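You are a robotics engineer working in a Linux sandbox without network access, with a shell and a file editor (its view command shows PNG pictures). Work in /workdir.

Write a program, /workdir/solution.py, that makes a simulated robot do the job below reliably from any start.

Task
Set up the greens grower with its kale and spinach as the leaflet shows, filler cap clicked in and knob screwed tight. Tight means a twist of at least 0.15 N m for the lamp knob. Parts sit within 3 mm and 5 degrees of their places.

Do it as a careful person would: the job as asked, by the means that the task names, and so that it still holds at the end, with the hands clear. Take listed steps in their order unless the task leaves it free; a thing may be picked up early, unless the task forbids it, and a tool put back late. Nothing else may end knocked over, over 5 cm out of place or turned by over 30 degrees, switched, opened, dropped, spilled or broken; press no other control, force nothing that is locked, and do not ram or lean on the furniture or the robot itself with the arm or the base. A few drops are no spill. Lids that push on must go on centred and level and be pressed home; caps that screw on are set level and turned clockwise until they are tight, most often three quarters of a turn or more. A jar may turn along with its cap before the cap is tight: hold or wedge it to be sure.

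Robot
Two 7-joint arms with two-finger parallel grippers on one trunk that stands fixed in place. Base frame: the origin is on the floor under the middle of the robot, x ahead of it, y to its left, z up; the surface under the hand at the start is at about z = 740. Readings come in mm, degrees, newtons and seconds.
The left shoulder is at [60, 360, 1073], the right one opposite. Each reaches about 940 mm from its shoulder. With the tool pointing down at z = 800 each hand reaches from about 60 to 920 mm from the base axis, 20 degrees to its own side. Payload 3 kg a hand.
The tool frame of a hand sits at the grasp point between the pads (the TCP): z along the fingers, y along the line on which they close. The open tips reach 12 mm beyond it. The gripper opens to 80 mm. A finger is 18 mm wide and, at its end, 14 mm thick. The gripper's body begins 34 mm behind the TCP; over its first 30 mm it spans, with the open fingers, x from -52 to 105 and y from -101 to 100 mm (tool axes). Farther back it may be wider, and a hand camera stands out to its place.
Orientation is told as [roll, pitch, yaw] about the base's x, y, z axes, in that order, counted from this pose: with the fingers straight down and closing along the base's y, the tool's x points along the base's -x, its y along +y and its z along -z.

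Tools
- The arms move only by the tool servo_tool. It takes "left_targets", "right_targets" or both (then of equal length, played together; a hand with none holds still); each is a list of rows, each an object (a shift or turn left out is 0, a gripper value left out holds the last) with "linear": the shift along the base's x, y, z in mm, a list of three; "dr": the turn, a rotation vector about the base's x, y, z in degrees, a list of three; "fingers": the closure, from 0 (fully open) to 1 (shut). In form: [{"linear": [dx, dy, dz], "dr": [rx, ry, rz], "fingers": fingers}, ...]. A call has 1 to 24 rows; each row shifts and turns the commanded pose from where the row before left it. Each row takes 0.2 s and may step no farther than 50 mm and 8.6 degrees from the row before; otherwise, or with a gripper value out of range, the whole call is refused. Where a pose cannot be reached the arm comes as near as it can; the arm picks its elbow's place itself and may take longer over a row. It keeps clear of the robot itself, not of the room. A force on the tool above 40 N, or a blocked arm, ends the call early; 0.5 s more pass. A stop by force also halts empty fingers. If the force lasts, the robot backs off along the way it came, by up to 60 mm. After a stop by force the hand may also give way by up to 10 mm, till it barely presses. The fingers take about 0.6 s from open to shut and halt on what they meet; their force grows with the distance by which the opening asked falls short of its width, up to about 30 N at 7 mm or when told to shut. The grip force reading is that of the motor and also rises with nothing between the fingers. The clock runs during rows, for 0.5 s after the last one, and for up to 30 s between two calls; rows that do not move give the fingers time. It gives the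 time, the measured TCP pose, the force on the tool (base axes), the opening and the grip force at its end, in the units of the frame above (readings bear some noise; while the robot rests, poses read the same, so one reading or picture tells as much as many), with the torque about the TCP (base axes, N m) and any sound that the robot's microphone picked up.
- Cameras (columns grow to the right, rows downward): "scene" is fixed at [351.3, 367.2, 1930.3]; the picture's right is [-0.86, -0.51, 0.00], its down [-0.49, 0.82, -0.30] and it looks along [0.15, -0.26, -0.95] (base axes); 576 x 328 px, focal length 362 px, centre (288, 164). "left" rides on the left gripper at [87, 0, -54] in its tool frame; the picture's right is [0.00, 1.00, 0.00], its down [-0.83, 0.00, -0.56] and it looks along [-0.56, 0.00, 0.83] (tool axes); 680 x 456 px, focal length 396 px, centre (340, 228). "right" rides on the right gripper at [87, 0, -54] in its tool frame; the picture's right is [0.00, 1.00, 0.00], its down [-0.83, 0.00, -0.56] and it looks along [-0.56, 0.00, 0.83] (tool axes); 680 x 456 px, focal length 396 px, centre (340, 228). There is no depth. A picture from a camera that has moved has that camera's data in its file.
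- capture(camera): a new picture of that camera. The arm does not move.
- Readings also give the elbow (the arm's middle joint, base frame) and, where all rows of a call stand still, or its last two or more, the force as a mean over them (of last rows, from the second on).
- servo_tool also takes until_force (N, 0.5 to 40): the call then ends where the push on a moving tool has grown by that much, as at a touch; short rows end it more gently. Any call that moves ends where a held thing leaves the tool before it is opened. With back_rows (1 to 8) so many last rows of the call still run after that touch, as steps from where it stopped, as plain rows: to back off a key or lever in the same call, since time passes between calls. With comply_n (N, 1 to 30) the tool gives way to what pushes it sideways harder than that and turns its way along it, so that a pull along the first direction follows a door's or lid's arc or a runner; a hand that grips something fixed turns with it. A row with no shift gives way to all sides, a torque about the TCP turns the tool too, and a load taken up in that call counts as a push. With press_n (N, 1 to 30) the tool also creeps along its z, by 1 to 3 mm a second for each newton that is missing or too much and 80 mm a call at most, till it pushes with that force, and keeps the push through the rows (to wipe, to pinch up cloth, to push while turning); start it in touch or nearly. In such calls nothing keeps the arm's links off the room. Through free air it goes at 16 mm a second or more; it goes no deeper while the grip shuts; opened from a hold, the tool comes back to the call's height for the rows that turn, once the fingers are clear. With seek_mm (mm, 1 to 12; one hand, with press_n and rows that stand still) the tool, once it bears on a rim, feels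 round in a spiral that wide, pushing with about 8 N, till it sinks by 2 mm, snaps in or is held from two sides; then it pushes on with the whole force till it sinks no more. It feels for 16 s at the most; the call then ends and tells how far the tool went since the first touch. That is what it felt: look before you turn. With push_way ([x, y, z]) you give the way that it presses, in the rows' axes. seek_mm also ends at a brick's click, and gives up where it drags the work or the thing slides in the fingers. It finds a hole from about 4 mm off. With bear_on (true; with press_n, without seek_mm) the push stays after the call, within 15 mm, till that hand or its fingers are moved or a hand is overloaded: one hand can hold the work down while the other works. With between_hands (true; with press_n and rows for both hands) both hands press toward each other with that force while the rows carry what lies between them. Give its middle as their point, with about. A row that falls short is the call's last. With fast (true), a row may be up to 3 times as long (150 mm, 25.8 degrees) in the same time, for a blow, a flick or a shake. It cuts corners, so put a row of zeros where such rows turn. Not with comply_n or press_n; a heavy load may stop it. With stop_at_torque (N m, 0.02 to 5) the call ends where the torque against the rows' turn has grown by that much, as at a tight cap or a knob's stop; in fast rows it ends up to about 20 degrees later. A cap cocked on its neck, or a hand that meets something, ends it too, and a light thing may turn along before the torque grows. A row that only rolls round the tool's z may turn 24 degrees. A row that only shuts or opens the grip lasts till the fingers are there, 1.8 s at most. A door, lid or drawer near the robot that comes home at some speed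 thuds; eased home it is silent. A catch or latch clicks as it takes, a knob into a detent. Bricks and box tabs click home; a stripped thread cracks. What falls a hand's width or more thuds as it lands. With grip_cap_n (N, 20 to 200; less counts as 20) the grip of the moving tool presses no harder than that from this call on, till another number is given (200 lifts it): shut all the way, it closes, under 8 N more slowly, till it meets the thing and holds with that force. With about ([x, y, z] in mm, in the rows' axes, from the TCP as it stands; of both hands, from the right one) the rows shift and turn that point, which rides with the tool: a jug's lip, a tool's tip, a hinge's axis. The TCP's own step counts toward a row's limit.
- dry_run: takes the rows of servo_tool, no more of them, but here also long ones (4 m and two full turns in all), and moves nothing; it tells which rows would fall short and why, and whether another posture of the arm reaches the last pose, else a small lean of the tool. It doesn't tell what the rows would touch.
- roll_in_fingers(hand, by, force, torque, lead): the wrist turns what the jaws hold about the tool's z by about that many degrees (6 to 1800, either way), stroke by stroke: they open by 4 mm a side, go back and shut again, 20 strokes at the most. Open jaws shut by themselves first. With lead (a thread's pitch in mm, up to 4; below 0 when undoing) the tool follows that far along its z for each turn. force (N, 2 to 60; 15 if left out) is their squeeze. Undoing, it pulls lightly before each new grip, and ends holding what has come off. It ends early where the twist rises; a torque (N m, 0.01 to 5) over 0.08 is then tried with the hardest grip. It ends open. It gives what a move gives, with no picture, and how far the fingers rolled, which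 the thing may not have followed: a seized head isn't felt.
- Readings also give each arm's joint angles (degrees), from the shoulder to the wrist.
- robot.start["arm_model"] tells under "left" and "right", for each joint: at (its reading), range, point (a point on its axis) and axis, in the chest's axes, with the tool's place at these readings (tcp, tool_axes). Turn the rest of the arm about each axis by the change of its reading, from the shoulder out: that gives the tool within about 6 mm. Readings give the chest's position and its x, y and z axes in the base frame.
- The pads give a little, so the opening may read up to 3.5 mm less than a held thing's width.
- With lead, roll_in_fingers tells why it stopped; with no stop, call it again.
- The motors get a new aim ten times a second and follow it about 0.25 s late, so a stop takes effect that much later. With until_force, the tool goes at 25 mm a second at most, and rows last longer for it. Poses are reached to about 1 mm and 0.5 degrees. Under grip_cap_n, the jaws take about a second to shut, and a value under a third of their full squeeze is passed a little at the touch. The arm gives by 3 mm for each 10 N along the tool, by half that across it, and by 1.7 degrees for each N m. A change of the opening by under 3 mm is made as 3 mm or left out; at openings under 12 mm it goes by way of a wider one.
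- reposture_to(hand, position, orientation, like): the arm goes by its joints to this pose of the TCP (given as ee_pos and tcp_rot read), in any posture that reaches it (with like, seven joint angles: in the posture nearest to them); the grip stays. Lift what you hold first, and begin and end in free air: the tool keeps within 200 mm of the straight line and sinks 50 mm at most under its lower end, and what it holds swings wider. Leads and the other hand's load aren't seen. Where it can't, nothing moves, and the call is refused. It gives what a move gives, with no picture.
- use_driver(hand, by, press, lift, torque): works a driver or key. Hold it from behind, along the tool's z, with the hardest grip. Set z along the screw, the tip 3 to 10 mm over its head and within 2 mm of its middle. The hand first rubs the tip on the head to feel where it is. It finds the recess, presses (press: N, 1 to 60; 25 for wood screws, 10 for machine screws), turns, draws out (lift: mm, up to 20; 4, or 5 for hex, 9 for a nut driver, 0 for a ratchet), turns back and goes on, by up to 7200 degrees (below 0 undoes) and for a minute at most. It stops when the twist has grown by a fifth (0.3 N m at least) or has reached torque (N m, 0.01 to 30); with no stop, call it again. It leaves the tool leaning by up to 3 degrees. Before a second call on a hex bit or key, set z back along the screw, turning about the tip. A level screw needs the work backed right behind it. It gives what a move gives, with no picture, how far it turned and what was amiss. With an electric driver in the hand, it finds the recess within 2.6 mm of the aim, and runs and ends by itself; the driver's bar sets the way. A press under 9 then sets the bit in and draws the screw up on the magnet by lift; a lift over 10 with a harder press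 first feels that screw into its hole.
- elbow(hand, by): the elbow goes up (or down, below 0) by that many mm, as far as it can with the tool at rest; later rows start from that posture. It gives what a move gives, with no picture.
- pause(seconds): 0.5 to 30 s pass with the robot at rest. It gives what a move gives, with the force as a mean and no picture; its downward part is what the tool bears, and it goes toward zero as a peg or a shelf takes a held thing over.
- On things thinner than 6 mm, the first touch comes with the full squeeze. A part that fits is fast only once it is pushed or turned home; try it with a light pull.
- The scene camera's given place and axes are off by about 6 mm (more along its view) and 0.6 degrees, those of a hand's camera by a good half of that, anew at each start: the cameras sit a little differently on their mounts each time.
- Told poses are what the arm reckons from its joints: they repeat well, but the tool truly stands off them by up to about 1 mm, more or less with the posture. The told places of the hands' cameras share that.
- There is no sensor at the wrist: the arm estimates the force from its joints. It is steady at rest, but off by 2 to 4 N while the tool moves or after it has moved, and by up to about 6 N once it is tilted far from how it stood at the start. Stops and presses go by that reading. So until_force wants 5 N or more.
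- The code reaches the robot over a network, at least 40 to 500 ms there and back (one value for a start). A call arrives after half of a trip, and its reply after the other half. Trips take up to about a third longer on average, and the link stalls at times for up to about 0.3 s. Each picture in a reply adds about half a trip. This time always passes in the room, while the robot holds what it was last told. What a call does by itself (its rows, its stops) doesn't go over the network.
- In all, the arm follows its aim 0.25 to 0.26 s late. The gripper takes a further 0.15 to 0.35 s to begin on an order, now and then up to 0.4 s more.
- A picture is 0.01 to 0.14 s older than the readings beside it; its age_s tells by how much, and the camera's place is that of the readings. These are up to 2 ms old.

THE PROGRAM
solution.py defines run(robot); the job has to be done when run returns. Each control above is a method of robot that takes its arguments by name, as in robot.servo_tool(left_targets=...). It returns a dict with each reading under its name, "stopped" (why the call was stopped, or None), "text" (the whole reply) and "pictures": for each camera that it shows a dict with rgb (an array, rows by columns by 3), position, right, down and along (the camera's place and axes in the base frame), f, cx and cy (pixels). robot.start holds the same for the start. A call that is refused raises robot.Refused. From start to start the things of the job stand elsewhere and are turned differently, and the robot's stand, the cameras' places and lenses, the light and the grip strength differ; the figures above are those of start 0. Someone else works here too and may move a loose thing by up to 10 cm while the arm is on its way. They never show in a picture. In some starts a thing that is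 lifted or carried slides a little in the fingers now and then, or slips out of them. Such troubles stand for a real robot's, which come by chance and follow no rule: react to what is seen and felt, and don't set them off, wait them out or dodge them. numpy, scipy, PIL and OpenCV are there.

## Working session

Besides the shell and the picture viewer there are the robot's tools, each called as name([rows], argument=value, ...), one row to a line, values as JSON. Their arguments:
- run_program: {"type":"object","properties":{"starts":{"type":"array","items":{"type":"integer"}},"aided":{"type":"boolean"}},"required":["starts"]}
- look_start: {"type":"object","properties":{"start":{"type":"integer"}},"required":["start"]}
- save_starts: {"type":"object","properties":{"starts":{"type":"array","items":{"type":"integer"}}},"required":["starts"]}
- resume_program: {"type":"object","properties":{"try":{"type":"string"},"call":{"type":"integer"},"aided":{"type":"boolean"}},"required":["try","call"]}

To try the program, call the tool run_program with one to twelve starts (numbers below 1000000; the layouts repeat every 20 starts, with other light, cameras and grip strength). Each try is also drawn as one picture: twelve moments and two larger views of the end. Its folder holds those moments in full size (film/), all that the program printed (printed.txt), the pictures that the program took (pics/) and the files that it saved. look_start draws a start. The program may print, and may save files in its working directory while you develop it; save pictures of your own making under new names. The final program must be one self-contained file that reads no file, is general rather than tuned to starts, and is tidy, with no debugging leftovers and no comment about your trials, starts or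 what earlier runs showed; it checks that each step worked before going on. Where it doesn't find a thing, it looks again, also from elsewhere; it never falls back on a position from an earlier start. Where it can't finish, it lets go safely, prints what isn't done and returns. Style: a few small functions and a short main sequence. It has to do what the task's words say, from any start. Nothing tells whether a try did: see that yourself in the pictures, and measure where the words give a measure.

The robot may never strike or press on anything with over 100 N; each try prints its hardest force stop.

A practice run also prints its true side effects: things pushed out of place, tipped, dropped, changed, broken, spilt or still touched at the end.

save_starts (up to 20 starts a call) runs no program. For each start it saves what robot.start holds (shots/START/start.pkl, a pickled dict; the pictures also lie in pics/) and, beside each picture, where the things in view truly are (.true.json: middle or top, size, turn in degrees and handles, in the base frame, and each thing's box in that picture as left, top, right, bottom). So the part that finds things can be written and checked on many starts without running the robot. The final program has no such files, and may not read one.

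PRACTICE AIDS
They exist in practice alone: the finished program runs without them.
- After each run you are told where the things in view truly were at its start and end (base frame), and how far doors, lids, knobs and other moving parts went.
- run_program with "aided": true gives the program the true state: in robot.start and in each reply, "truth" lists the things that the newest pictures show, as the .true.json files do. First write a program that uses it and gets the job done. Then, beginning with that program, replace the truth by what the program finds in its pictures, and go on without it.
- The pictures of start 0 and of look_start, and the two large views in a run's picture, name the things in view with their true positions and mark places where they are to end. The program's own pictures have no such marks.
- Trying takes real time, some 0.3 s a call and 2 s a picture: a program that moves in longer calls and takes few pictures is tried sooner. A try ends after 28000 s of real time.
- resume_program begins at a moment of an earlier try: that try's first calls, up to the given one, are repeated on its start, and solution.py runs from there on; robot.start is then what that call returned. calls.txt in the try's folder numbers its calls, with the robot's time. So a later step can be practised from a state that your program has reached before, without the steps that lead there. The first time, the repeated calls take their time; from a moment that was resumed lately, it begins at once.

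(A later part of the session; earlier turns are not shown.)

run_program(starts=[119,109,110,111,112,113])

```text
start 119: the program ran to its end; ended at 1115 s after 464 calls; force stops 0; side effects: grower basket c on the floor; picture: runs/029_start119/film.png
truly, at the start (base frame, mm): grower tank middle [598.0, 27.0, 775.0], turned 12.0 degrees; water pump middle [763.0, -132.0, 771.0], turned -90.0 degrees; planting deck middle [716.0, 299.0, 765.0], turned -95.0 degrees; net basket middle [543.0, -132.0, 774.0], turned -90.0 degrees; kale plug middle [601.0, -298.0, 773.0], turned -157.0 degrees; clear dome middle [691.0, -132.0, 767.0], turned -90.0 degrees; net basket middle [543.0, -204.0, 774.0], turned -90.0 degrees; kale plug middle [613.0, -110.0, 773.0], turned 39.0 degrees; clear dome middle [670.0, -213.0, 767.0], turned -80.0 degrees; net basket middle [543.0, -276.0, 774.0], turned -90.0 degrees; spinach plug middle [600.0, -361.0, 773.0], turned -127.0 degrees; clear dome middle [682.0, -310.0, 767.0], turned 11.0 degrees; net basket middle [388.0, -160.0, 766.0], turned 45.0 degrees; spinach plug middle [595.0, -217.0, 773.0], turned 112.0 degrees; clear dome middle [676.0, -384.0, 767.0], turned -13.0 degrees; water gauge middle [763.0, -348.0, 784.0], turned -90.0 degrees
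truly, at the end (base frame, mm): grower tank middle [598.0, 27.0, 775.0], turned 12.0 degrees; planting deck middle [601.0, 8.0, 820.0], turned 12.0 degrees; net basket middle [568.0, 20.0, 801.0], turned -58.0 degrees; kale plug middle [601.0, -298.0, 773.0], turned -157.0 degrees; clear dome middle [691.0, -132.0, 767.0], turned -90.0 degrees; net basket middle [509.0, 7.0, 801.0], turned -78.0 degrees; kale plug middle [613.0, -110.0, 773.0], turned 39.0 degrees; clear dome middle [670.0, -213.0, 767.0], turned -80.0 degrees; net basket middle [118.0, 154.0, 64.0], turned -86.0 degrees; spinach plug middle [600.0, -361.0, 773.0], turned -126.0 degrees; clear dome middle [682.0, -310.0, 767.0], turned 11.0 degrees; net basket middle [626.0, 31.0, 801.0], turned 70.0 degrees; spinach plug middle [595.0, -217.0, 773.0], turned 112.0 degrees; clear dome middle [676.0, -384.0, 767.0], turned -12.0 degrees; water gauge middle [763.0, -348.0, 784.0], turned -90.0 degrees; lamp post middle [504.0, 318.0, 763.0], turned 18.0 degrees
Trying the basket again, as the fingers missed the basket.
Trying the basket again, as the basket slipped out.
Trying the basket again, as the basket slipped out.
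Trying the basket again, as the fingers missed the basket.
Trying the basket again, as the fingers missed the basket.
Trying the basket again, as the basket does not go in.
Trying the basket again, as the basket is not where it was.
Trying the basket again, as the basket is not where it was.
Trying the basket again, as the basket slipped out.
Stopped, as no basket is in sight. Not fitted: basket, kale plug, kale plug, spinach plug, spinach plug, dome, dome, dome, dome, gauge, filler cap, post, lamp, knob.

start 109: the program ran to its end; ended at 995 s after 453 calls; force stops 0; side effects: none; picture: runs/029_start109/film.png
truly, at the start (base frame, mm): grower tank middle [592.0, 73.0, 775.0], turned 6.0 degrees; water pump middle [713.0, -132.0, 771.0], turned -90.0 degrees; planting deck middle [680.0, 330.0, 765.0], turned -89.0 degrees; net basket middle [493.0, -132.0, 774.0], turned -90.0 degrees; kale plug middle [567.0, -276.0, 773.0], turned -90.0 degrees; clear dome middle [641.0, -132.0, 767.0], turned -90.0 degrees; net basket middle [493.0, -204.0, 774.0], turned -90.0 degrees; kale plug middle [572.0, -174.0, 773.0], turned 134.0 degrees; clear dome middle [641.0, -204.0, 767.0], turned -90.0 degrees; net basket middle [493.0, -276.0, 774.0], turned -90.0 degrees; spinach plug middle [588.0, -324.0, 773.0], turned -104.0 degrees; clear dome middle [641.0, -276.0, 767.0], turned -90.0 degrees; net basket middle [394.0, -144.0, 766.0], turned -57.0 degrees; spinach plug middle [548.0, -234.0, 773.0], turned -116.0 degrees; clear dome middle [641.0, -348.0, 767.0], turned -90.0 degrees; water gauge middle [713.0, -348.0, 784.0], turned -90.0 degrees
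truly, at the end (base frame, mm): grower tank middle [592.0, 73.0, 775.0], turned 6.0 degrees; planting deck middle [595.0, 55.0, 820.0], turned 6.0 degrees; net basket middle [503.0, 64.0, 801.0], turned -74.0 degrees; kale plug middle [562.0, 70.0, 804.0], turned -24.0 degrees; clear dome middle [503.0, 63.0, 837.0], turned -84.0 degrees; net basket middle [563.0, 70.0, 801.0], turned -63.0 degrees; kale plug middle [502.0, 64.0, 804.0], turned 164.0 degrees; clear dome middle [563.0, 70.0, 837.0], turned -87.0 degrees; net basket middle [623.0, 76.0, 801.0], turned -53.0 degrees; spinach plug middle [623.0, 77.0, 804.0], turned -55.0 degrees; clear dome middle [683.0, 83.0, 837.0], turned -75.0 degrees; net basket middle [683.0, 83.0, 801.0], turned -83.0 degrees; spinach plug middle [684.0, 83.0, 804.0], turned -110.0 degrees; clear dome middle [623.0, 76.0, 837.0], turned -105.0 degrees; lamp post middle [586.0, 131.0, 863.0], turned -84.0 degrees; lamp hood middle [589.0, 92.0, 941.0], turned 4.0 degrees
Trying the basket again, as the basket is not where it was.

start 110: the program ran to its end; ended at 1049 s after 434 calls; force stops 0; side effects: none; picture: runs/029_start110/film.png
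truly, at the start (base frame, mm): grower tank middle [571.0, 75.0, 775.0], turned 172.0 degrees; water pump middle [763.0, -132.0, 771.0], turned -90.0 degrees; planting deck middle [728.0, 379.0, 765.0], turned -95.0 degrees; net basket middle [543.0, -132.0, 774.0], turned -90.0 degrees; kale plug middle [617.0, -276.0, 773.0], turned -90.0 degrees; clear dome middle [691.0, -132.0, 767.0], turned -90.0 degrees; net basket middle [543.0, -204.0, 774.0], turned -90.0 degrees; kale plug middle [631.0, -113.0, 773.0], turned 175.0 degrees; clear dome middle [691.0, -204.0, 767.0], turned -90.0 degrees; net basket middle [525.0, -299.0, 774.0], turned 68.0 degrees; spinach plug middle [590.0, -360.0, 773.0], turned 143.0 degrees; clear dome middle [691.0, -276.0, 767.0], turned -90.0 degrees; net basket middle [397.0, -256.0, 766.0], turned 8.0 degrees; spinach plug middle [595.0, -193.0, 773.0], turned -129.0 degrees; clear dome middle [691.0, -348.0, 767.0], turned -90.0 degrees; water gauge middle [763.0, -348.0, 784.0], turned -90.0 degrees
truly, at the end (base frame, mm): grower tank middle [571.0, 75.0, 775.0], turned 172.0 degrees; planting deck middle [574.0, 94.0, 820.0], turned 172.0 degrees; net basket middle [601.0, 72.0, 801.0], turned -78.0 degrees; kale plug middle [660.0, 63.0, 804.0], turned -67.0 degrees; clear dome middle [660.0, 63.0, 837.0], turned -97.0 degrees; net basket middle [661.0, 64.0, 801.0], turned -77.0 degrees; kale plug middle [601.0, 72.0, 804.0], turned -173.0 degrees; clear dome middle [601.0, 73.0, 837.0], turned -159.0 degrees; net basket middle [542.0, 80.0, 801.0], turned 110.0 degrees; spinach plug middle [482.0, 87.0, 804.0], turned -167.0 degrees; clear dome middle [483.0, 88.0, 837.0], turned -68.0 degrees; net basket middle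 [482.0, 88.0, 801.0], turned 42.0 degrees; spinach plug middle [543.0, 79.0, 804.0], turned -102.0 degrees; clear dome middle [542.0, 80.0, 837.0], turned -97.0 degrees; water gauge middle [658.0, 116.0, 795.0], turned -18.0 degrees; lamp post middle [563.0, 18.0, 863.0], turned 82.0 degrees

start 111: the program ran to its end; ended at 1114 s after 618 calls; force stops 0; side effects: none; picture: runs/029_start111/film.png
truly, at the start (base frame, mm): grower tank middle [619.0, 170.0, 775.0], turned 156.0 degrees; water pump middle [813.0, -32.0, 771.0], turned -90.0 degrees; planting deck middle [768.0, 462.0, 765.0], turned -97.0 degrees; net basket middle [593.0, -32.0, 774.0], turned -90.0 degrees; kale plug middle [667.0, -176.0, 773.0], turned -90.0 degrees; clear dome middle [744.0, -8.0, 767.0], turned 6.0 degrees; net basket middle [593.0, -104.0, 774.0], turned -90.0 degrees; kale plug middle [676.0, -47.0, 773.0], turned 106.0 degrees; clear dome middle [776.0, -107.0, 767.0], turned -49.0 degrees; net basket middle [593.0, -176.0, 774.0], turned -90.0 degrees; spinach plug middle [667.0, -248.0, 773.0], turned -90.0 degrees; clear dome middle [741.0, -176.0, 767.0], turned -90.0 degrees; spinach plug middle [660.0, -133.0, 773.0], turned 153.0 degrees; clear dome middle [720.0, -297.0, 765.0], turned 8.0 degrees; water gauge middle [813.0, -248.0, 784.0], turned -90.0 degrees; lamp post middle [557.0, 492.0, 763.0], turned 48.0 degrees
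truly, at the end (base frame, mm): grower tank middle [551.0, 141.0, 775.0], turned 146.0 degrees; planting deck middle [561.0, 157.0, 820.0], turned 146.0 degrees; net basket middle [576.0, 125.0, 801.0], turned -114.0 degrees; kale plug middle [576.0, 126.0, 804.0], turned -103.0 degrees; clear dome middle [526.0, 159.0, 837.0], turned -9.0 degrees; net basket middle [476.0, 192.0, 801.0], turned -34.0 degrees; kale plug middle [626.0, 91.0, 804.0], turned 123.0 degrees; clear dome middle [625.0, 92.0, 837.0], turned -64.0 degrees; spinach plug middle [476.0, 193.0, 804.0], turned -61.0 degrees; clear dome middle [576.0, 125.0, 837.0], turned -95.0 degrees; net basket middle [526.0, 159.0, 801.0], turned -141.0 degrees; spinach plug middle [527.0, 158.0, 804.0], turned 177.0 degrees; clear dome middle [476.0, 192.0, 837.0], turned 104.0 degrees; lamp post middle [519.0, 93.0, 863.0], turned 56.0 degrees; lamp hood middle [542.0, 125.0, 941.0], turned 145.0 degrees; filler cap middle [513.0, 229.0, 818.0], turned -179.0 degrees
Trying the dome again, as the grower is not where it was.
Trying the dome again, as the fingers touched something above the dome.
Trying the dome again, as the fingers touched something above the dome.
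Trying the post again, as the post does not go in.
Trying the post again, as the post is not where it was.

start 112: the program ran to its end; ended at 1055 s after 537 calls; force stops 0; side effects: none; picture: runs/029_start112/film.png
truly, at the start (base frame, mm): grower tank middle [605.0, 160.0, 775.0], turned -90.0 degrees; water pump middle [713.0, -32.0, 771.0], turned -90.0 degrees; planting deck middle [678.0, 455.0, 765.0], turned -93.0 degrees; net basket middle [493.0, -32.0, 774.0], turned -90.0 degrees; kale plug middle [542.0, -56.0, 773.0], turned -173.0 degrees; clear dome middle [616.0, -11.0, 767.0], turned 85.0 degrees; net basket middle [493.0, -104.0, 774.0], turned -90.0 degrees; kale plug middle [725.0, 37.0, 765.0], turned -48.0 degrees; clear dome middle [659.0, -88.0, 767.0], turned 171.0 degrees; net basket middle [493.0, -176.0, 774.0], turned -90.0 degrees; spinach plug middle [788.0, -128.0, 751.0], turned 86.0 degrees; clear dome middle [641.0, -176.0, 767.0], turned -90.0 degrees; net basket middle [469.0, -260.0, 774.0], turned 32.0 degrees; spinach plug middle [553.0, -151.0, 773.0], turned 150.0 degrees; clear dome middle [626.0, -242.0, 767.0], turned -154.0 degrees; water gauge middle [713.0, -248.0, 784.0], turned -90.0 degrees
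truly, at the end (base frame, mm): grower tank middle [526.0, 161.0, 775.0], turned -90.0 degrees; planting deck middle [509.0, 161.0, 820.0], turned -90.0 degrees; net basket middle [526.0, 192.0, 801.0], turned -69.0 degrees; kale plug middle [526.0, 192.0, 804.0], turned -151.0 degrees; net basket middle [526.0, 252.0, 801.0], turned -70.0 degrees; kale plug middle [526.0, 253.0, 804.0], turned -21.0 degrees; clear dome middle [526.0, 252.0, 837.0], turned -148.0 degrees; net basket middle [527.0, 131.0, 801.0], turned -58.0 degrees; spinach plug middle [527.0, 130.0, 804.0], turned -150.0 degrees; clear dome middle [527.0, 131.0, 837.0], turned 10.0 degrees; clear dome middle [526.0, 192.0, 837.0], turned -136.0 degrees; water gauge middle [474.0, 242.0, 795.0], turned -89.0 degrees; lamp post middle [584.0, 161.0, 863.0], turned -180.0 degrees; lamp hood middle [545.0, 162.0, 941.0], turned -91.0 degrees; filler cap middle [476.0, 81.0, 818.0], turned -99.0 degrees; lamp knob middle [582.0, 161.0, 964.0], turned -69.0 degrees
Trying the spinach plug again, as the plug slipped out.

start 113: the program ran to its end; ended at 900 s after 477 calls; force stops 0; side effects: none; picture: runs/029_start113/film.png
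truly, at the start (base frame, mm): grower tank middle [639.0, -3.0, 775.0], turned 164.0 degrees; water pump middle [722.0, -192.0, 771.0], turned 38.0 degrees; planting deck middle [668.0, 297.0, 765.0], turned -85.0 degrees; net basket middle [493.0, -182.0, 774.0], turned -90.0 degrees; kale plug middle [593.0, -293.0, 773.0], turned 87.0 degrees; clear dome middle [641.0, -182.0, 767.0], turned -90.0 degrees; net basket middle [493.0, -254.0, 774.0], turned -90.0 degrees; kale plug middle [568.0, -238.0, 773.0], turned 179.0 degrees; clear dome middle [641.0, -254.0, 767.0], turned -90.0 degrees; net basket middle [493.0, -326.0, 774.0], turned -90.0 degrees; spinach plug middle [757.0, -464.0, 751.0], turned 18.0 degrees; clear dome middle [641.0, -326.0, 767.0], turned -90.0 degrees; net basket middle [352.0, -197.0, 766.0], turned 57.0 degrees; spinach plug middle [544.0, -283.0, 773.0], turned 132.0 degrees; clear dome middle [648.0, -442.0, 766.0], turned -39.0 degrees; water gauge middle [713.0, -398.0, 784.0], turned -90.0 degrees
truly, at the end (base frame, mm): grower tank middle [639.0, -3.0, 775.0], turned 164.0 degrees; planting deck middle [644.0, 14.0, 820.0], turned 164.0 degrees; net basket middle [726.0, -28.0, 801.0], turned -87.0 degrees; kale plug middle [726.0, -28.0, 804.0], turned 112.0 degrees; clear dome middle [610.0, 5.0, 837.0], turned -42.0 degrees; net basket middle [668.0, -12.0, 801.0], turned -78.0 degrees; kale plug middle [668.0, -11.0, 804.0], turned -166.0 degrees; clear dome middle [726.0, -28.0, 837.0], turned -108.0 degrees; net basket middle [610.0, 5.0, 801.0], turned -66.0 degrees; spinach plug middle [554.0, 21.0, 804.0], turned 72.0 degrees; clear dome middle [669.0, -12.0, 837.0], turned -126.0 degrees; net basket middle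 [553.0, 22.0, 801.0], turned 70.0 degrees; spinach plug middle [609.0, 6.0, 804.0], turned 140.0 degrees; clear dome middle [553.0, 21.0, 837.0], turned 62.0 degrees; water gauge middle [730.0, 23.0, 795.0], turned -26.0 degrees; lamp post middle [623.0, -59.0, 863.0], turned -16.0 degrees
Trying the deck again, as the deck slipped out.
```

```bash
cd /workdir && ls && ls runs | tail -20 && cat runs/029_start119/printed.txt && wc -l runs/029_start119/calls.txt && wc -l src/*.py
```

```text
a1.py
a2.py
a3.py
a4.py
a5.py
a6.py
b1.py
b10.py
b11.py
b12.py
b2.py
b3.py
b4.py
b5.py
b6.py
b7.py
b8.py
b9.py
build.sh
c1.py
c2.py
c3.py
c4.py
c5.py
cache
cal1.pkl
cal1.py
col.py
dev.py
dv.py
e1.py
e2.py
ed.py
exp1.py
exp2.py
explib.py
geo.py
lab.py
lf.py
lg.sh
m1.py
m10.py
m2.py
m3.py
m4.py
m5.py
m6.py
m7.py
m8.py
m9.py
mem.py
o1.txt
o2.txt
ov.py
pics
reg.py
reg2.py
reg3.py
resume.sh
runs
shots
sm.sh
solution.py
src
src_v13
src_v14
src_v15
start0
t1.py
t2.py
t3.py
t4.py
t5.py
t6.py
util.py
v
027_start79
027_start80
027_start81
027_start82
027_start83
027_start84
027_start85
027_start87
028_start102
028_start106
028_start107
028_start117
028_start98
028_start99
029_start109
029_start110
029_start111
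029_start112
029_start113
029_start119
Trying the basket again, as the fingers missed the basket.
Trying the basket again, as the basket slipped out.
Trying the basket again, as the basket slipped out.
Trying the basket again, as the fingers missed the basket.
Trying the basket again, as the fingers missed the basket.
Trying the basket again, as the basket does not go in.
Trying the basket again, as the basket is not where it was.
Trying the basket again, as the basket is not where it was.
Trying the basket again, as the basket slipped out.
Stopped, as no basket is in sight. Not fitted: basket, kale plug, kale plug, spinach plug, spinach plug, dome, dome, dome, dome, gauge, filler cap, post, lamp, knob.
462 runs/029_start119/calls.txt
  146 src/1_geometry.py
  125 src/2_parts.py
  477 src/3_vision.py
  113 src/4_scene.py
  215 src/5_hand.py
  209 src/6_survey.py
  261 src/7_handling.py
  300 src/8_job.py
 1846 total
```

```bash
cd /workdir && cat src/7_handling.py
```

```text
# ---------------------------------------------------------------- taking and putting down

@dataclass
class Grip:
    top: tuple            # where the tool's centre goes when it comes from above, in the part's frame
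    side: float = None    # the height on its axis at which it is taken when it lies
    yaws: tuple = (0,)    # 0 closes along the part's y
    force: float = 200
    stands: tuple = (0, 14, 27)     # leans from which it rights itself when let go


GRIPS = {
    TANK: Grip((0, -58, 58)), DECK: Grip((0, -34, 14), yaws=(0, 180)), LAMP: Grip((0, 0, 25.5), yaws=(0, 180)),
    PUMP: Grip((0, 0, 35), 22, yaws=(90,)), POST: Grip((0, 0, 152), 128), BASKET: Grip((0, 0, 57), 42, stands=(0,)),
    PLUG: Grip((0, 0, 49), 41, force=20, stands=(0,)), DOME: Grip((0, 0, 16), 20, force=20),
    GAUGE: Grip((0, 0, 70), 64), CAP: Grip((0, 0, 21.5), 17), KNOB: Grip((0, 0, 17), 14)}
SLACK = 10     # how much wider than a part the fingers open


@dataclass
class Plan:
    cost: float = np.inf
    thing: Thing = None
    start: np.ndarray = None     # the thing's pose, turned to suit the grasp
    grasp: np.ndarray = None     # the tool in the thing's frame
    goal: np.ndarray = None      # the thing's pose at the end
    short: float = 0             # how far above the goal the fingers have to let go
    rough: bool = False          # whether the thing may turn as the fingers shut


def alike(shape, T, round_turns=36):
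    """The poses that look the same as T."""
    return [T @ pose(yaw=a) for a in np.arange(0, 360, 360 / (shape.turns or round_turns))]


def width_at(shape, grasp):
    """How wide the shape is between the fingers."""
    x, y, z = apply(inv(grasp), shape.skin).T
    return 2 * abs(y[(abs(x) < 8) & (abs(y) < 40) & (abs(z) < 10)]).max(initial=0)


def underside(thing):
    """The heading, in the thing's own frame, of the side on which it lies."""
    under = heading(-thing.pose[2, :3])
    return round(under / 90) * 90 if thing.shape.turns else under


def grasps_from_above(thing):
    grip = GRIPS[thing.shape]
    return [(shifted(pose(*grip.top, yaw=yaw, pitch=lean), UP * rise) @ DOWN, 3 * abs(lean))
            for lean, rise in ((0, 0), (14, 1.5), (-14, 1.5), (26, 2.5), (-26, 2.5)) for yaw in grip.yaws]


def grasps_from_the_side(thing):
    """Grasps with the fingers closing level across a thing that doesn't stand upright."""
    shape, slope = thing.shape, tilt(thing.pose)
    side = pose(z=GRIPS[shape].side if slope < 125 else shape.middle[2], yaw=underside(thing))
    return [(shifted(side @ pose(pitch=-lean), thing.pose[2, :3] * rise) @ pose(yaw=yaw) @ DOWN,
             abs(lean - slope / 2) + 4 * rise)
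            for lean in slope - np.array([54, 45, 34, 24, 12, 0, -20])
            for rise in (2.5, 5, 7.5, 10, 12.5) for yaw in (0, 180)]


def rough_grasps(thing):
    """Grasps from every side, which squeeze the thing square but serve to carry it clear."""
    middle = apply(thing.pose, thing.shape.solids[0].middle)
    for yaw, lean in itertools.product(range(0, 360, 15), ((0, 0), (0, 25), (0, -25), (15, 0), (-15, 0))):
        tool = pose(*middle, *lean, yaw) @ DOWN
        width = width_at(thing.shape, inv(thing.pose) @ tool)
        for rise in (3, 8, 14, 21):
            grasp = inv(thing.pose) @ shifted(tool, UP * rise)
            held = width_at(thing.shape, grasp)
            if held < 60 and (thing.shape.turns or held > 0.97 * width):
                yield grasp, 3 * held + 2 * rise + length(lean)


def ways_to_hold(thing, rough):
    """The thing's like poses, and grasps in its frame with how awkward they are, the best first."""
    shape, starts = thing.shape, alike(thing.shape, thing.pose)
    if rough:
        starts, grasps = [thing.pose], rough_grasps(thing)
    elif thing.lying and GRIPS[shape].side:
        starts, grasps = [T for T in starts if length(T[2] - thing.pose[2]) < 0.15], grasps_from_the_side(thing)
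    else:
        grasps = grasps_from_above(thing)
    grasps = [(grasp, awkward) for grasp, awkward in grasps
              if shape.distance(apply(grasp, HAND_SKIN)).min() > 4 and width_at(shape, grasp) > 9]
    return starts, sorted(grasps, key=lambda pair: pair[1])


def plan(hand, thing, goals, shorts=(0,), level=False, rough=False):
    """The handiest way to take the thing to one of the goals; with level, only with the tool along its axis."""
    best = Plan()
    starts, grasps = ways_to_hold(thing, rough)
    for grasp, awkward in grasps:
        if awkward >= best.cost or level and grasp[2, 2] > -0.99:
            break
        gap = width_at(thing.shape, grasp) + SLACK
        take = awkward + hand.costs([T @ grasp for T in starts], gap, [thing])
        for short in shorts:
            if take.min() + short < best.cost:
                put = short + hand.costs([shifted(T, UP * short) @ grasp for T in goals], gap, [thing],
                                         Thing(thing.shape, inv(grasp)))
                if take.min() + put.min() < best.cost:
                    best = Plan(take.min() + put.min(), thing, starts[take.argmin()], grasp,
                                goals[put.argmin()], short, rough)
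    return best


def see_part(hand, thing):
    """Measures a loose thing from close by; one that isn't there is struck off."""
    view, wobble = hand.look(), 0.2 if tilt(thing.pose) < 3 else 2
    fit([thing], [view], (4, 4, 0.6, wobble, wobble, 4), hand.scene.things, reaches=(12, 8, 5, 3, 2))
    if thing.support < 0.45 or merit(thing, [view], hand.scene.things) < 0.2:
        if thing.shape is not TANK:
            hand.scene.strike_off(thing)
        raise Mishap(f"the {thing.shape.name} is not where it was")
    before, thing.pose = thing.pose, right_way_round(thing, [view])
    if thing.pose is not before:
        raise Mishap(f"the {thing.shape.name} lies another way round")
    if thing.shape is PLUG:
        before, thing.greenness = thing.greenness, greenness(thing, [view]) + thing.greenness / 4
        if before * thing.greenness < 0:
            raise Mishap("the plug is of the other kind")


def release(hand, rise=40):
    hand.open(hand.width + SLACK)
    hand.lift(rise, step=15)


def seize(hand, thing, grasp, rough=False):
    """Comes down on the thing, looking at it on the way, and shuts the fingers on it."""
    over = shifted(thing.pose @ grasp, UP * 60)
    hand.travel(over)
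    hand.width = width_at(thing.shape, grasp)
    hand.open(hand.width + SLACK)
    hand.go(over)
    see_part(hand, thing)
    goal = thing.pose @ grasp
    hand.go(shifted(goal, UP * 30))
    if hand.move(goal, step=6, until_force=8):
        if hand.pose[2, 3] > goal[2, 3] + 4:
            raise Mishap(f"the fingers touched something above the {thing.shape.name}")
        hand.lift(2)
    hand.shut(GRIPS[thing.shape].force)
    if not (8 if rough else max(hand.width - 5, 1.5)) < hand.gap < hand.width + 2.5:
        release(hand)
        raise Mishap(f"the fingers missed the {thing.shape.name}")
    hand.width = hand.gap


def pick(hand, way):
    thing = way.thing
    thing.pose = way.start
    seize(hand, thing, way.grasp, way.rough)
    held = inv(hand.pose) @ thing.pose
    held[1, 3] -= apply(held, way.grasp[:3, 3])[1]
    hand.scene.strike_off(thing)
    hand.load, hand.source = Thing(thing.shape, held, greenness=thing.greenness), thing.pose
    hand.lift(30, step=12)


def see_load(hand, views):
    """Measures how the load sits in the fingers, in which it may have slid or turned."""
    shape, tool, best = hand.load.shape, hand.pose, (0.35, hand.pose @ hand.load.pose)
    droop = 2 if shape in (DECK, LAMP) else 0.5
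    slips = [(slid, 0) for slid in (0, 3, 7, 11, 15)] + list(itertools.product((0, 6, 12), (-8, 8, -18, 18)))
    for slid, turned in slips:
        load = Thing(shape, shifted(tool @ pose(pitch=turned) @ hand.load.pose, -UP * slid))
        deep = 2.5 if slid or turned else 0.3 * len(views) ** 2
        doubt = (2.5, 1, deep, droop, 5, 1) if turned else (1.5, 1, deep, droop, 0.5 * len(views), 0.7)
        fit([load], views, doubt, hand.scene.grower, reaches=(12, 8, 5, 3.5), axes=tool[:3, :3])
        rating = load.support - 0.1 * bool(slid or turned) - 0.1 * bool(turned)
        if rating > best[0]:
            best = rating, load.pose
            note("SLID?", shape.name, slid, turned, round(rating, 2)) if slid or turned else 0
        if best[0] > 0.8:
            break
    hand.load.pose = inv(tool) @ best[1]
    return Thing(shape, best[1])


def tool_for(hand, goal):
    """The tool pose that puts the load at the goal."""
    return goal @ inv(hand.load.pose)


def put_down(hand, goal):
    hand.travel(tool_for(hand, goal))
    if tilt(hand.load.pose) > 150:
        see_load(hand, [hand.look()])
    hand.go(shifted(tool_for(hand, goal), UP * 25))
    hand.move(shifted(tool_for(hand, goal), -UP), step=4, until_force=5)
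    thing = Thing(hand.load.shape, goal, greenness=hand.load.greenness)
    hand.scene.loose.append(thing)
    release(hand)
    return thing


def free_spots(hand, thing, owner, room):
    """Roomy spots on the table, away from the thing, that both this hand and the thing's owner reach."""
    away = length(MAP - thing.middle[:2])
    handy = np.minimum(room, thing.shape.size / 2 + 90) - abs(length(MAP - owner.shoulder[:2]) - 560) / 5 - away / 50
    handy[(room < 40) | (away < 50) | (abs(length(MAP - hand.shoulder[:2]) - 570) > 190)] = -np.inf
    for _ in range(6):
        if handy.max() > -np.inf:
            spot = MAP[np.unravel_index(handy.argmax(), handy.shape)]
            handy[length(MAP - spot) < 90] = -np.inf
            yield spot


def serves(purpose, thing, place):
    """Whether the purpose, which plans for a thing, finds a way once the thing lies at that place."""
    before, thing.pose = thing.pose, place
    cost = purpose(thing).cost
    thing.pose = before
    return cost < 250


def ways_aside(hand, thing, owner, lean, rough):
    """Plans that lay the thing on the table at that lean, a lying one with its top towards its owner."""
    rest, room = resting(thing.shape, lean, underside(thing), TABLE), room_in(hand.scene.bare([thing]))
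    for spot in free_spots(hand, thing, owner, room):
        yaws = heading(owner.shoulder[:2] - spot) + (np.arange(-60, 61, 20) if lean > 45 else np.arange(0, 360, 20))
        goals = [pose(*spot, yaw=yaw) @ rest for yaw in yaws]
        goals = [T for T in goals if room[cells(apply(T, thing.shape.skin))].min() > 12]
        while goals and (way := plan(hand, thing, goals, (0, 3), rough=rough)).cost < np.inf:
            yield way
            goals = [T for T in goals if length(turn_between(T, way.goal)) > 25]


def set_aside(thing, owner, purpose=None):
    """Stands the thing up on a free spot, or else lays it there; tells whether either hand could."""
    if thing.shape in (GAUGE, POST):
        leans = [max(thing.shape.leans)]
    elif tilt(thing.pose) > 125:
        leans = [90, 105]
    else:
        leans = GRIPS[thing.shape].stands + (90,) * int(thing.lying)
    manners = [(lean, False) for lean in leans] + [(tilt(thing.pose) * thing.lying, True)]
    for hand, manner in itertools.product((owner, owner.other), manners):
        for way in ways_aside(hand, thing, owner, *manner):
            if not purpose or serves(purpose, thing, levelled(way.goal) if manner[0] < 45 else way.goal):
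                note("aside", hand.side, thing.shape.name, round(tilt(thing.pose)), "to", manner, way.goal[:2, 3], bool(purpose))
                pick(hand, way)
                laid = put_down(hand, shifted(way.goal, UP * way.short))
                hand.scene.strike_off(laid)
                inspect(owner, laid)
                return True
    return False


def make_way(hand, thing, purpose):
    """Puts the thing where it serves the purpose; else moves it, or a neighbour that hems it in."""
    near = [t for t in hand.scene.loose if length(t.middle - thing.middle) < 60 + t.shape.size / 2]
    near.sort(key=lambda t: length(t.middle - thing.middle))
    return set_aside(thing, hand, purpose) or any(
        set_aside(t, hand if t.shape in KIT[hand.side] else hand.other) for t in near)
```

```bash
cd /workdir && cat src/8_job.py
```

```text
# ---------------------------------------------------------------- bringing the tank within reach

def strain(scene, hands, poses):
    """How hard it is for the arms to reach the seats at each of the tank's poses."""
    seats = [(*xy, 0) for xy in (*BASKET_HOLES, GAUGE_HOLE, FILLER_HOLE, PUMP_FRAME, SOCKET)]
    seats = np.array([apply(T, seats)[:, :2] for T in poses])
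    left, right = (length(seats - hand.shoulder[:2]) for hand in hands)
    excess = [right.max(1) - 770, right[:, -1] - 745, left[:, -2:].max(1) - 745,
              400 - np.minimum(left[:, -2:].min(1), right.min(1)), 120 - room_in(~scene.leaflet)[cells(seats)].min(1)]
    return [1, 2, 2, 2, 2] @ np.maximum(excess, 0)


def better_spots(scene, hands):
    """The poses to which the tank can slide to be easier to work on, best first."""
    tank = scene.fitted(TANK)
    bare, outline = scene.bare(scene.grower), TANK.skin[TANK.skin[:, 2] < 1][::3]
    room = room_in(bare) - room_in(~bare)

    def slid(x, y, turn):
        return shifted(pose(yaw=turn) @ shifted(tank.pose, -tank.middle), tank.middle + [x, y, 0])

    moves = grid_in((-320, -260, -40), (60, 160, 40), 10)
    gain = (strain(scene, hands, [tank.pose]) - strain(scene, hands, [slid(*move) for move in moves])
            - 15 - length(moves * [1, 1, 3]) / 15)
    for move in moves[np.argsort(-gain)[:(gain > 0).sum()]]:
        gaps = [room[cells(apply(slid(*move * part), outline))].min() for part in np.linspace(0, 1, 9)]
        if min(gaps) >= min(gaps[0], 10) - 2 and gaps[-1] > 8:
            yield slid(*move)


def slide_tank(hand):
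    """Slides the tank by a wall or by its socket to where the arms work better; tells whether it did."""
    scene, tank = hand.scene, hand.scene.fitted(TANK)
    holds = [(0, -58, 58, 0), (-40, 58, 58, 0), (40, 58, 58, 0), (-128, 0, 58, 90), (128, 0, 58, 90)]
    grasps = [pose(x, y, z, yaw=yaw + flip) @ pose(**lean) @ DOWN
              for x, y, z, yaw in (holds if scene.base is tank else [(*SOCKET, 54, 90)])
              for flip in (0, 180) for lean in ({}, {"pitch": 18}, {"pitch": -18})]
    for goal in itertools.islice(better_spots(scene, (hand, hand.other)), 20):
        way, gap = (inv(tank.pose) @ goal)[:3, 3], width_at(TANK, grasps[0]) + SLACK
        cost = (hand.costs([tank.pose @ grasp for grasp in grasps], gap, [tank])
                + hand.costs([goal @ grasp for grasp in grasps], gap, scene.grower))
        cost += [abs(np.cross(grasp[:3, 3], way)[2]) / length(way) + 2 * (180 - tilt(grasp)) for grasp in grasps]
        if cost.min() < np.inf:
            grasp = grasps[cost.argmin()]
            note("slide", way.round(), turn_between(tank.pose, goal).round(), grasp[:3, 3])
            seize(hand, tank, grasp)
            hand.move(goal @ grasp, step=10)
            scene.shift_grower(levelled(hand.aim @ inv(grasp), TABLE) @ inv(tank.pose))
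            release(hand)
            return True
    return False


def bring_near(hand):
    """Slides the tank, if need be, till both arms reach all its seats."""
    for _ in range(4):
        try:
            if not slide_tank(hand):
                return
        except Mishap as mishap:
            note("MISHAP", mishap)
            print(f"Looking at the tank again, as {mishap}.")
        hand.scene.chart(find_grower(hand))


# ---------------------------------------------------------------- fitting the parts

@dataclass(eq=False)
class Seat:
    shape: Shape
    on: Shape                # the part that takes it
    place: np.ndarray        # its pose in that part's frame
    depth: float             # how far it goes in
    shorts: tuple = (0,)     # from how far above its place it may slide in by itself
    leaves: int = 0          # 1 for spinach, -1 for kale
    grips: float = 0         # how far above its place its snap or thread begins
    sags: float = 0          # by how many mm and degrees it may sag in its seat

    @property
    def name(self):
        return ("", "spinach ", "kale ")[self.leaves] + self.shape.name

    def pose_in(self, scene):
        return levelled(scene.fitted(self.on).pose @ self.place)


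STEPS = [
    Seat(PUMP, TANK, pose(*PUMP_FRAME, 7), 8),
    Seat(DECK, TANK, pose(z=75), 8),
    *(Seat(BASKET, DECK, pose(*xy, -40), 40, (0, 12, 20)) for xy in BASKET_HOLES),
    *(Seat(PLUG, DECK, pose(*xy, -36), 48, (14, 20, 27), int(np.sign(xy[0]))) for xy in BASKET_HOLES),
    *(Seat(DOME, DECK, pose(*xy, 3), 10) for xy in BASKET_HOLES),
    Seat(GAUGE, DECK, pose(*GAUGE_HOLE, -56), 56, (0, 12)),
    Seat(CAP, DECK, pose(*FILLER_HOLE, -7.3), 7.3, grips=3),
    Seat(POST, TANK, pose(*SOCKET, 20), 42),
    Seat(LAMP, POST, pose(z=170), 35, sags=3),
    Seat(KNOB, LAMP, pose(z=24), 11, grips=9)]


def choose(hand, seat):
    """The best plan for one of the loose parts that fit the seat; makes way for one if need be."""
    def purpose(part):
        return plan(hand, part, alike(seat.shape, seat.pose_in(hand.scene), 18), seat.shorts, seat.shape is KNOB)

    for _ in range(5):
        parts = [t for t in hand.scene.loose if t.shape is seat.shape and t.greenness * seat.leaves >= 0]
        if not parts:
            raise Mishap(f"no {seat.name} is in sight")
        way, part = min(map(purpose, parts), key=lambda p: p.cost), min(parts, key=lambda t: tilt(t.pose))
        note("plan", seat.name, round(min(way.cost, 9999)))
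        if way.cost < 400 or not make_way(hand, part, purpose):
            if way.cost < np.inf:
                return way
            hand.scene.strike_off(part)
            break
    raise Mishap(f"there is no way to fit the {seat.name}")


def feel_home(hand, seat, home, short, seek):
    """Lowers the load into its seat, with seek feeling round for the hole; tells whether it is in."""
    def is_in():
        return hand.pose[2, 3] - home[2, 3] - short - seat.grips < (9 if seat.depth > 20 and not short else 2)

    hand.go(shifted(home, UP * (seat.depth + 4)), step=10)
    touched = hand.move(shifted(home, UP * (short or -12)), step=4 if seat.depth > 20 else 2, until_force=6)
    note("depth", seat.name, (hand.pose[:3, 3] - home[:3, 3]).round(2))
    if seek and not is_in() and seat.shape is not PLUG:
        hand.press(8, seek_mm=4)
        note("depth after seek", seat.name, (hand.pose[:3, 3] - home[:3, 3]).round(2))
    return bool(touched or short) and is_in()


def click_in(hand):
    for force in (26, 30):
        if not re.search("snap|click", hand.heard):
            hand.press(force, 2)
    if not re.search("snap|click", hand.heard):
        raise Mishap("the filler cap did not click in")


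def screw_tight(hand):
    hand.load = None
    for _ in range(5):
        stopped = hand.call(hand.robot.roll_in_fingers, hand=hand.side, by=1200, force=25, torque=0.22, lead=1.25)
        hand.aim = hand.pose
        if stopped and "torque" in stopped:
            return
    raise Mishap("the knob does not get tight")


def observe(hand, seat, helped):
    """Measures the load and its seat; helped, by the other hand's camera as well."""
    scene, host = hand.scene, hand.scene.fitted(seat.on)
    views = [hand.look()] if tilt(hand.load.pose) > 150 else []
    if helped or not views:
        views += watch(hand, seat.pose_in(scene)[:3, 3] + UP * seat.depth)
    if not views:
        return
    load = see_load(hand, views)
    if seat.shape is DECK and not helped:
        return
    there = see_grower(scene, views, 3, load)
    if host is not scene.base:
        there = see_fitted(scene, host, views, load) or there and host.shape is TANK
    if not there:
        raise Mishap("the grower is not where it was")


def insert(hand, seat, way):
    """Sets the load into its seat and lets go."""
    scene = hand.scene
    turn = inv(seat.pose_in(scene)) @ way.goal

    def home():
        return tool_for(hand, seat.pose_in(scene) @ turn)

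    hand.travel(shifted(home(), UP * (seat.depth + 30)))
    if tilt(hand.load.pose) > 150:
        observe(hand, seat, helped=False)
    for attempt in range(3):
        hand.go(shifted(home(), UP * (seat.depth + 22)))
        observe(hand, seat, helped=attempt > 0)
        hand.heard, scene.highest = "", max(scene.top, Thing(seat.shape, way.goal).top)
        if feel_home(hand, seat, home(), way.short, seek=attempt > 0):
            break
        hand.lift(seat.depth + 8, step=10)
    else:
        raise Mishap(f"the {seat.name} does not go in")
    if seat.shape is CAP:
        click_in(hand)
    if seat.shape is KNOB:
        screw_tight(hand)
    release(hand, 50)


def seated(scene, seat, views):
    """Tells whether the views show a part in the seat, and if so adds it to the grower."""
    due = seat.pose_in(scene)
    part = Thing(seat.shape, due)
    if seat.shape is PLUG:
        face = grid_in((-7, -7, 50), (7, 7, 50), 2)
        shares = [colour_share(part, views, colour, face) for colour in ("soil", "leaf", "purple")]
        note("plant", np.round(shares, 2))
        good = sum(shares) > 0.4
    else:
        fit([part], views, (2, 2, 2, 3, 3, 3), scene.things, reaches=(10, 7, 5, 3, 2))
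        off, askew = length((part.pose - due)[:3, 3]), tilt(inv(due) @ part.pose)
        note("seated", seat.name, (part.pose - due)[:3, 3].round(1), round(askew, 1), round(part.support, 2), round(colour_share(part, views), 2))
        good = part.support > 0.5 and colour_share(part, views) > 0.2 and max(off - 3.5, askew - 5) < seat.sags
    if good:
        scene.grower.append(Thing(seat.shape, part.pose if seat.sags else due, seat=seat))
    return good


def install(hand, seat):
    """Fits one part and looks that it sits right."""
    scene = hand.scene
    if seat.shape in (DECK, POST):
        see_fitted(scene, scene.fitted(TANK), find_grower(hand))
    way = choose(hand, seat)
    pick(hand, way)
    insert(hand, seat, way)
    if not (tilt(hand.aim) > 150 and seated(scene, seat, [hand.look()]) or seated(scene, seat, find_grower(hand))):
        raise Mishap(f"the {seat.name} is not seen in its place")


def recover(hand, seat):
    """After a mishap: puts back what is held, and looks what is where now."""
    scene, spot = hand.scene, hand.pose[:3, 3] * [1, 1, 0] + UP * (TABLE + 30)
    for holder in (hand, hand.other):
        if holder.load:
            put_down(holder, holder.source)
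    views = find_grower(hand) + views_around(hand, spot, 3, 340, 8)
    if seat.shape in missing(hand) and not seat.grips:
        seated(scene, seat, views)
    domes = [t for t in scene.grower if t.shape is DOME and not scene.fitted(LAMP)]
    for thing in scene.loose + domes:
        if not borne_out(thing, views, scene.things):
            note("struck", brief(thing))
            scene.strike_off(thing)
    take_stock(hand, views, 0)
    if not scene.fitted(POST):
        bring_near(hand if hand.side == "left" else hand.other)


def to_do(scene):
    return [seat for seat in STEPS if not any(thing.seat is seat for thing in scene.grower)]


def assemble(left, right):
    """Takes the leaflet's steps in their order, and tries again after a mishap."""
    setbacks, troubled = Counter(), False
    while to_do(left.scene):
        seat = to_do(left.scene)[0]
        try:
            (recover if troubled else install)(left if seat.shape in KIT["left"] else right, seat)
            troubled = False
        except Mishap as mishap:
            note("MISHAP", mishap)
            setbacks[seat] += 1
            troubled = True
            if setbacks[seat] > 7:
                raise
            print(f"Trying the {seat.name} again, as {mishap}.")


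def prepare(left, right):
    scene, left_views = left.scene, survey_left(left)
    large = list(scene.loose)
    scene.loose += find(KIT["right"], scene.past_leaflet(left_views), zone_around(scene.base.middle, 300), scene.things)
    note("near", [brief(t) for t in scene.loose])
    bring_near(left)
    scene.loose = large
    take_stock(right, survey_right(right), 1)
    take_stock(left, left_views, 1)


def withdraw(hand):
    """Lays down what the hand still holds and takes the hand away."""
    try:
        if hand.load:
            put_down(hand, hand.source)
        hand.park()
    except Mishap as mishap:
        print(f"The {hand.side} hand could not be withdrawn: {mishap}.")


def run(robot):
    scene = Scene()
    left, right = Hand(robot, "left", scene), Hand(robot, "right", scene)
    left.other, right.other = right, left
    try:
        prepare(left, right)
        assemble(left, right)
    except Mishap as mishap:
        print(f"Stopped, as {mishap}. Not fitted: {', '.join(seat.name for seat in to_do(scene))}.")
    withdraw(right)
    withdraw(left)
```

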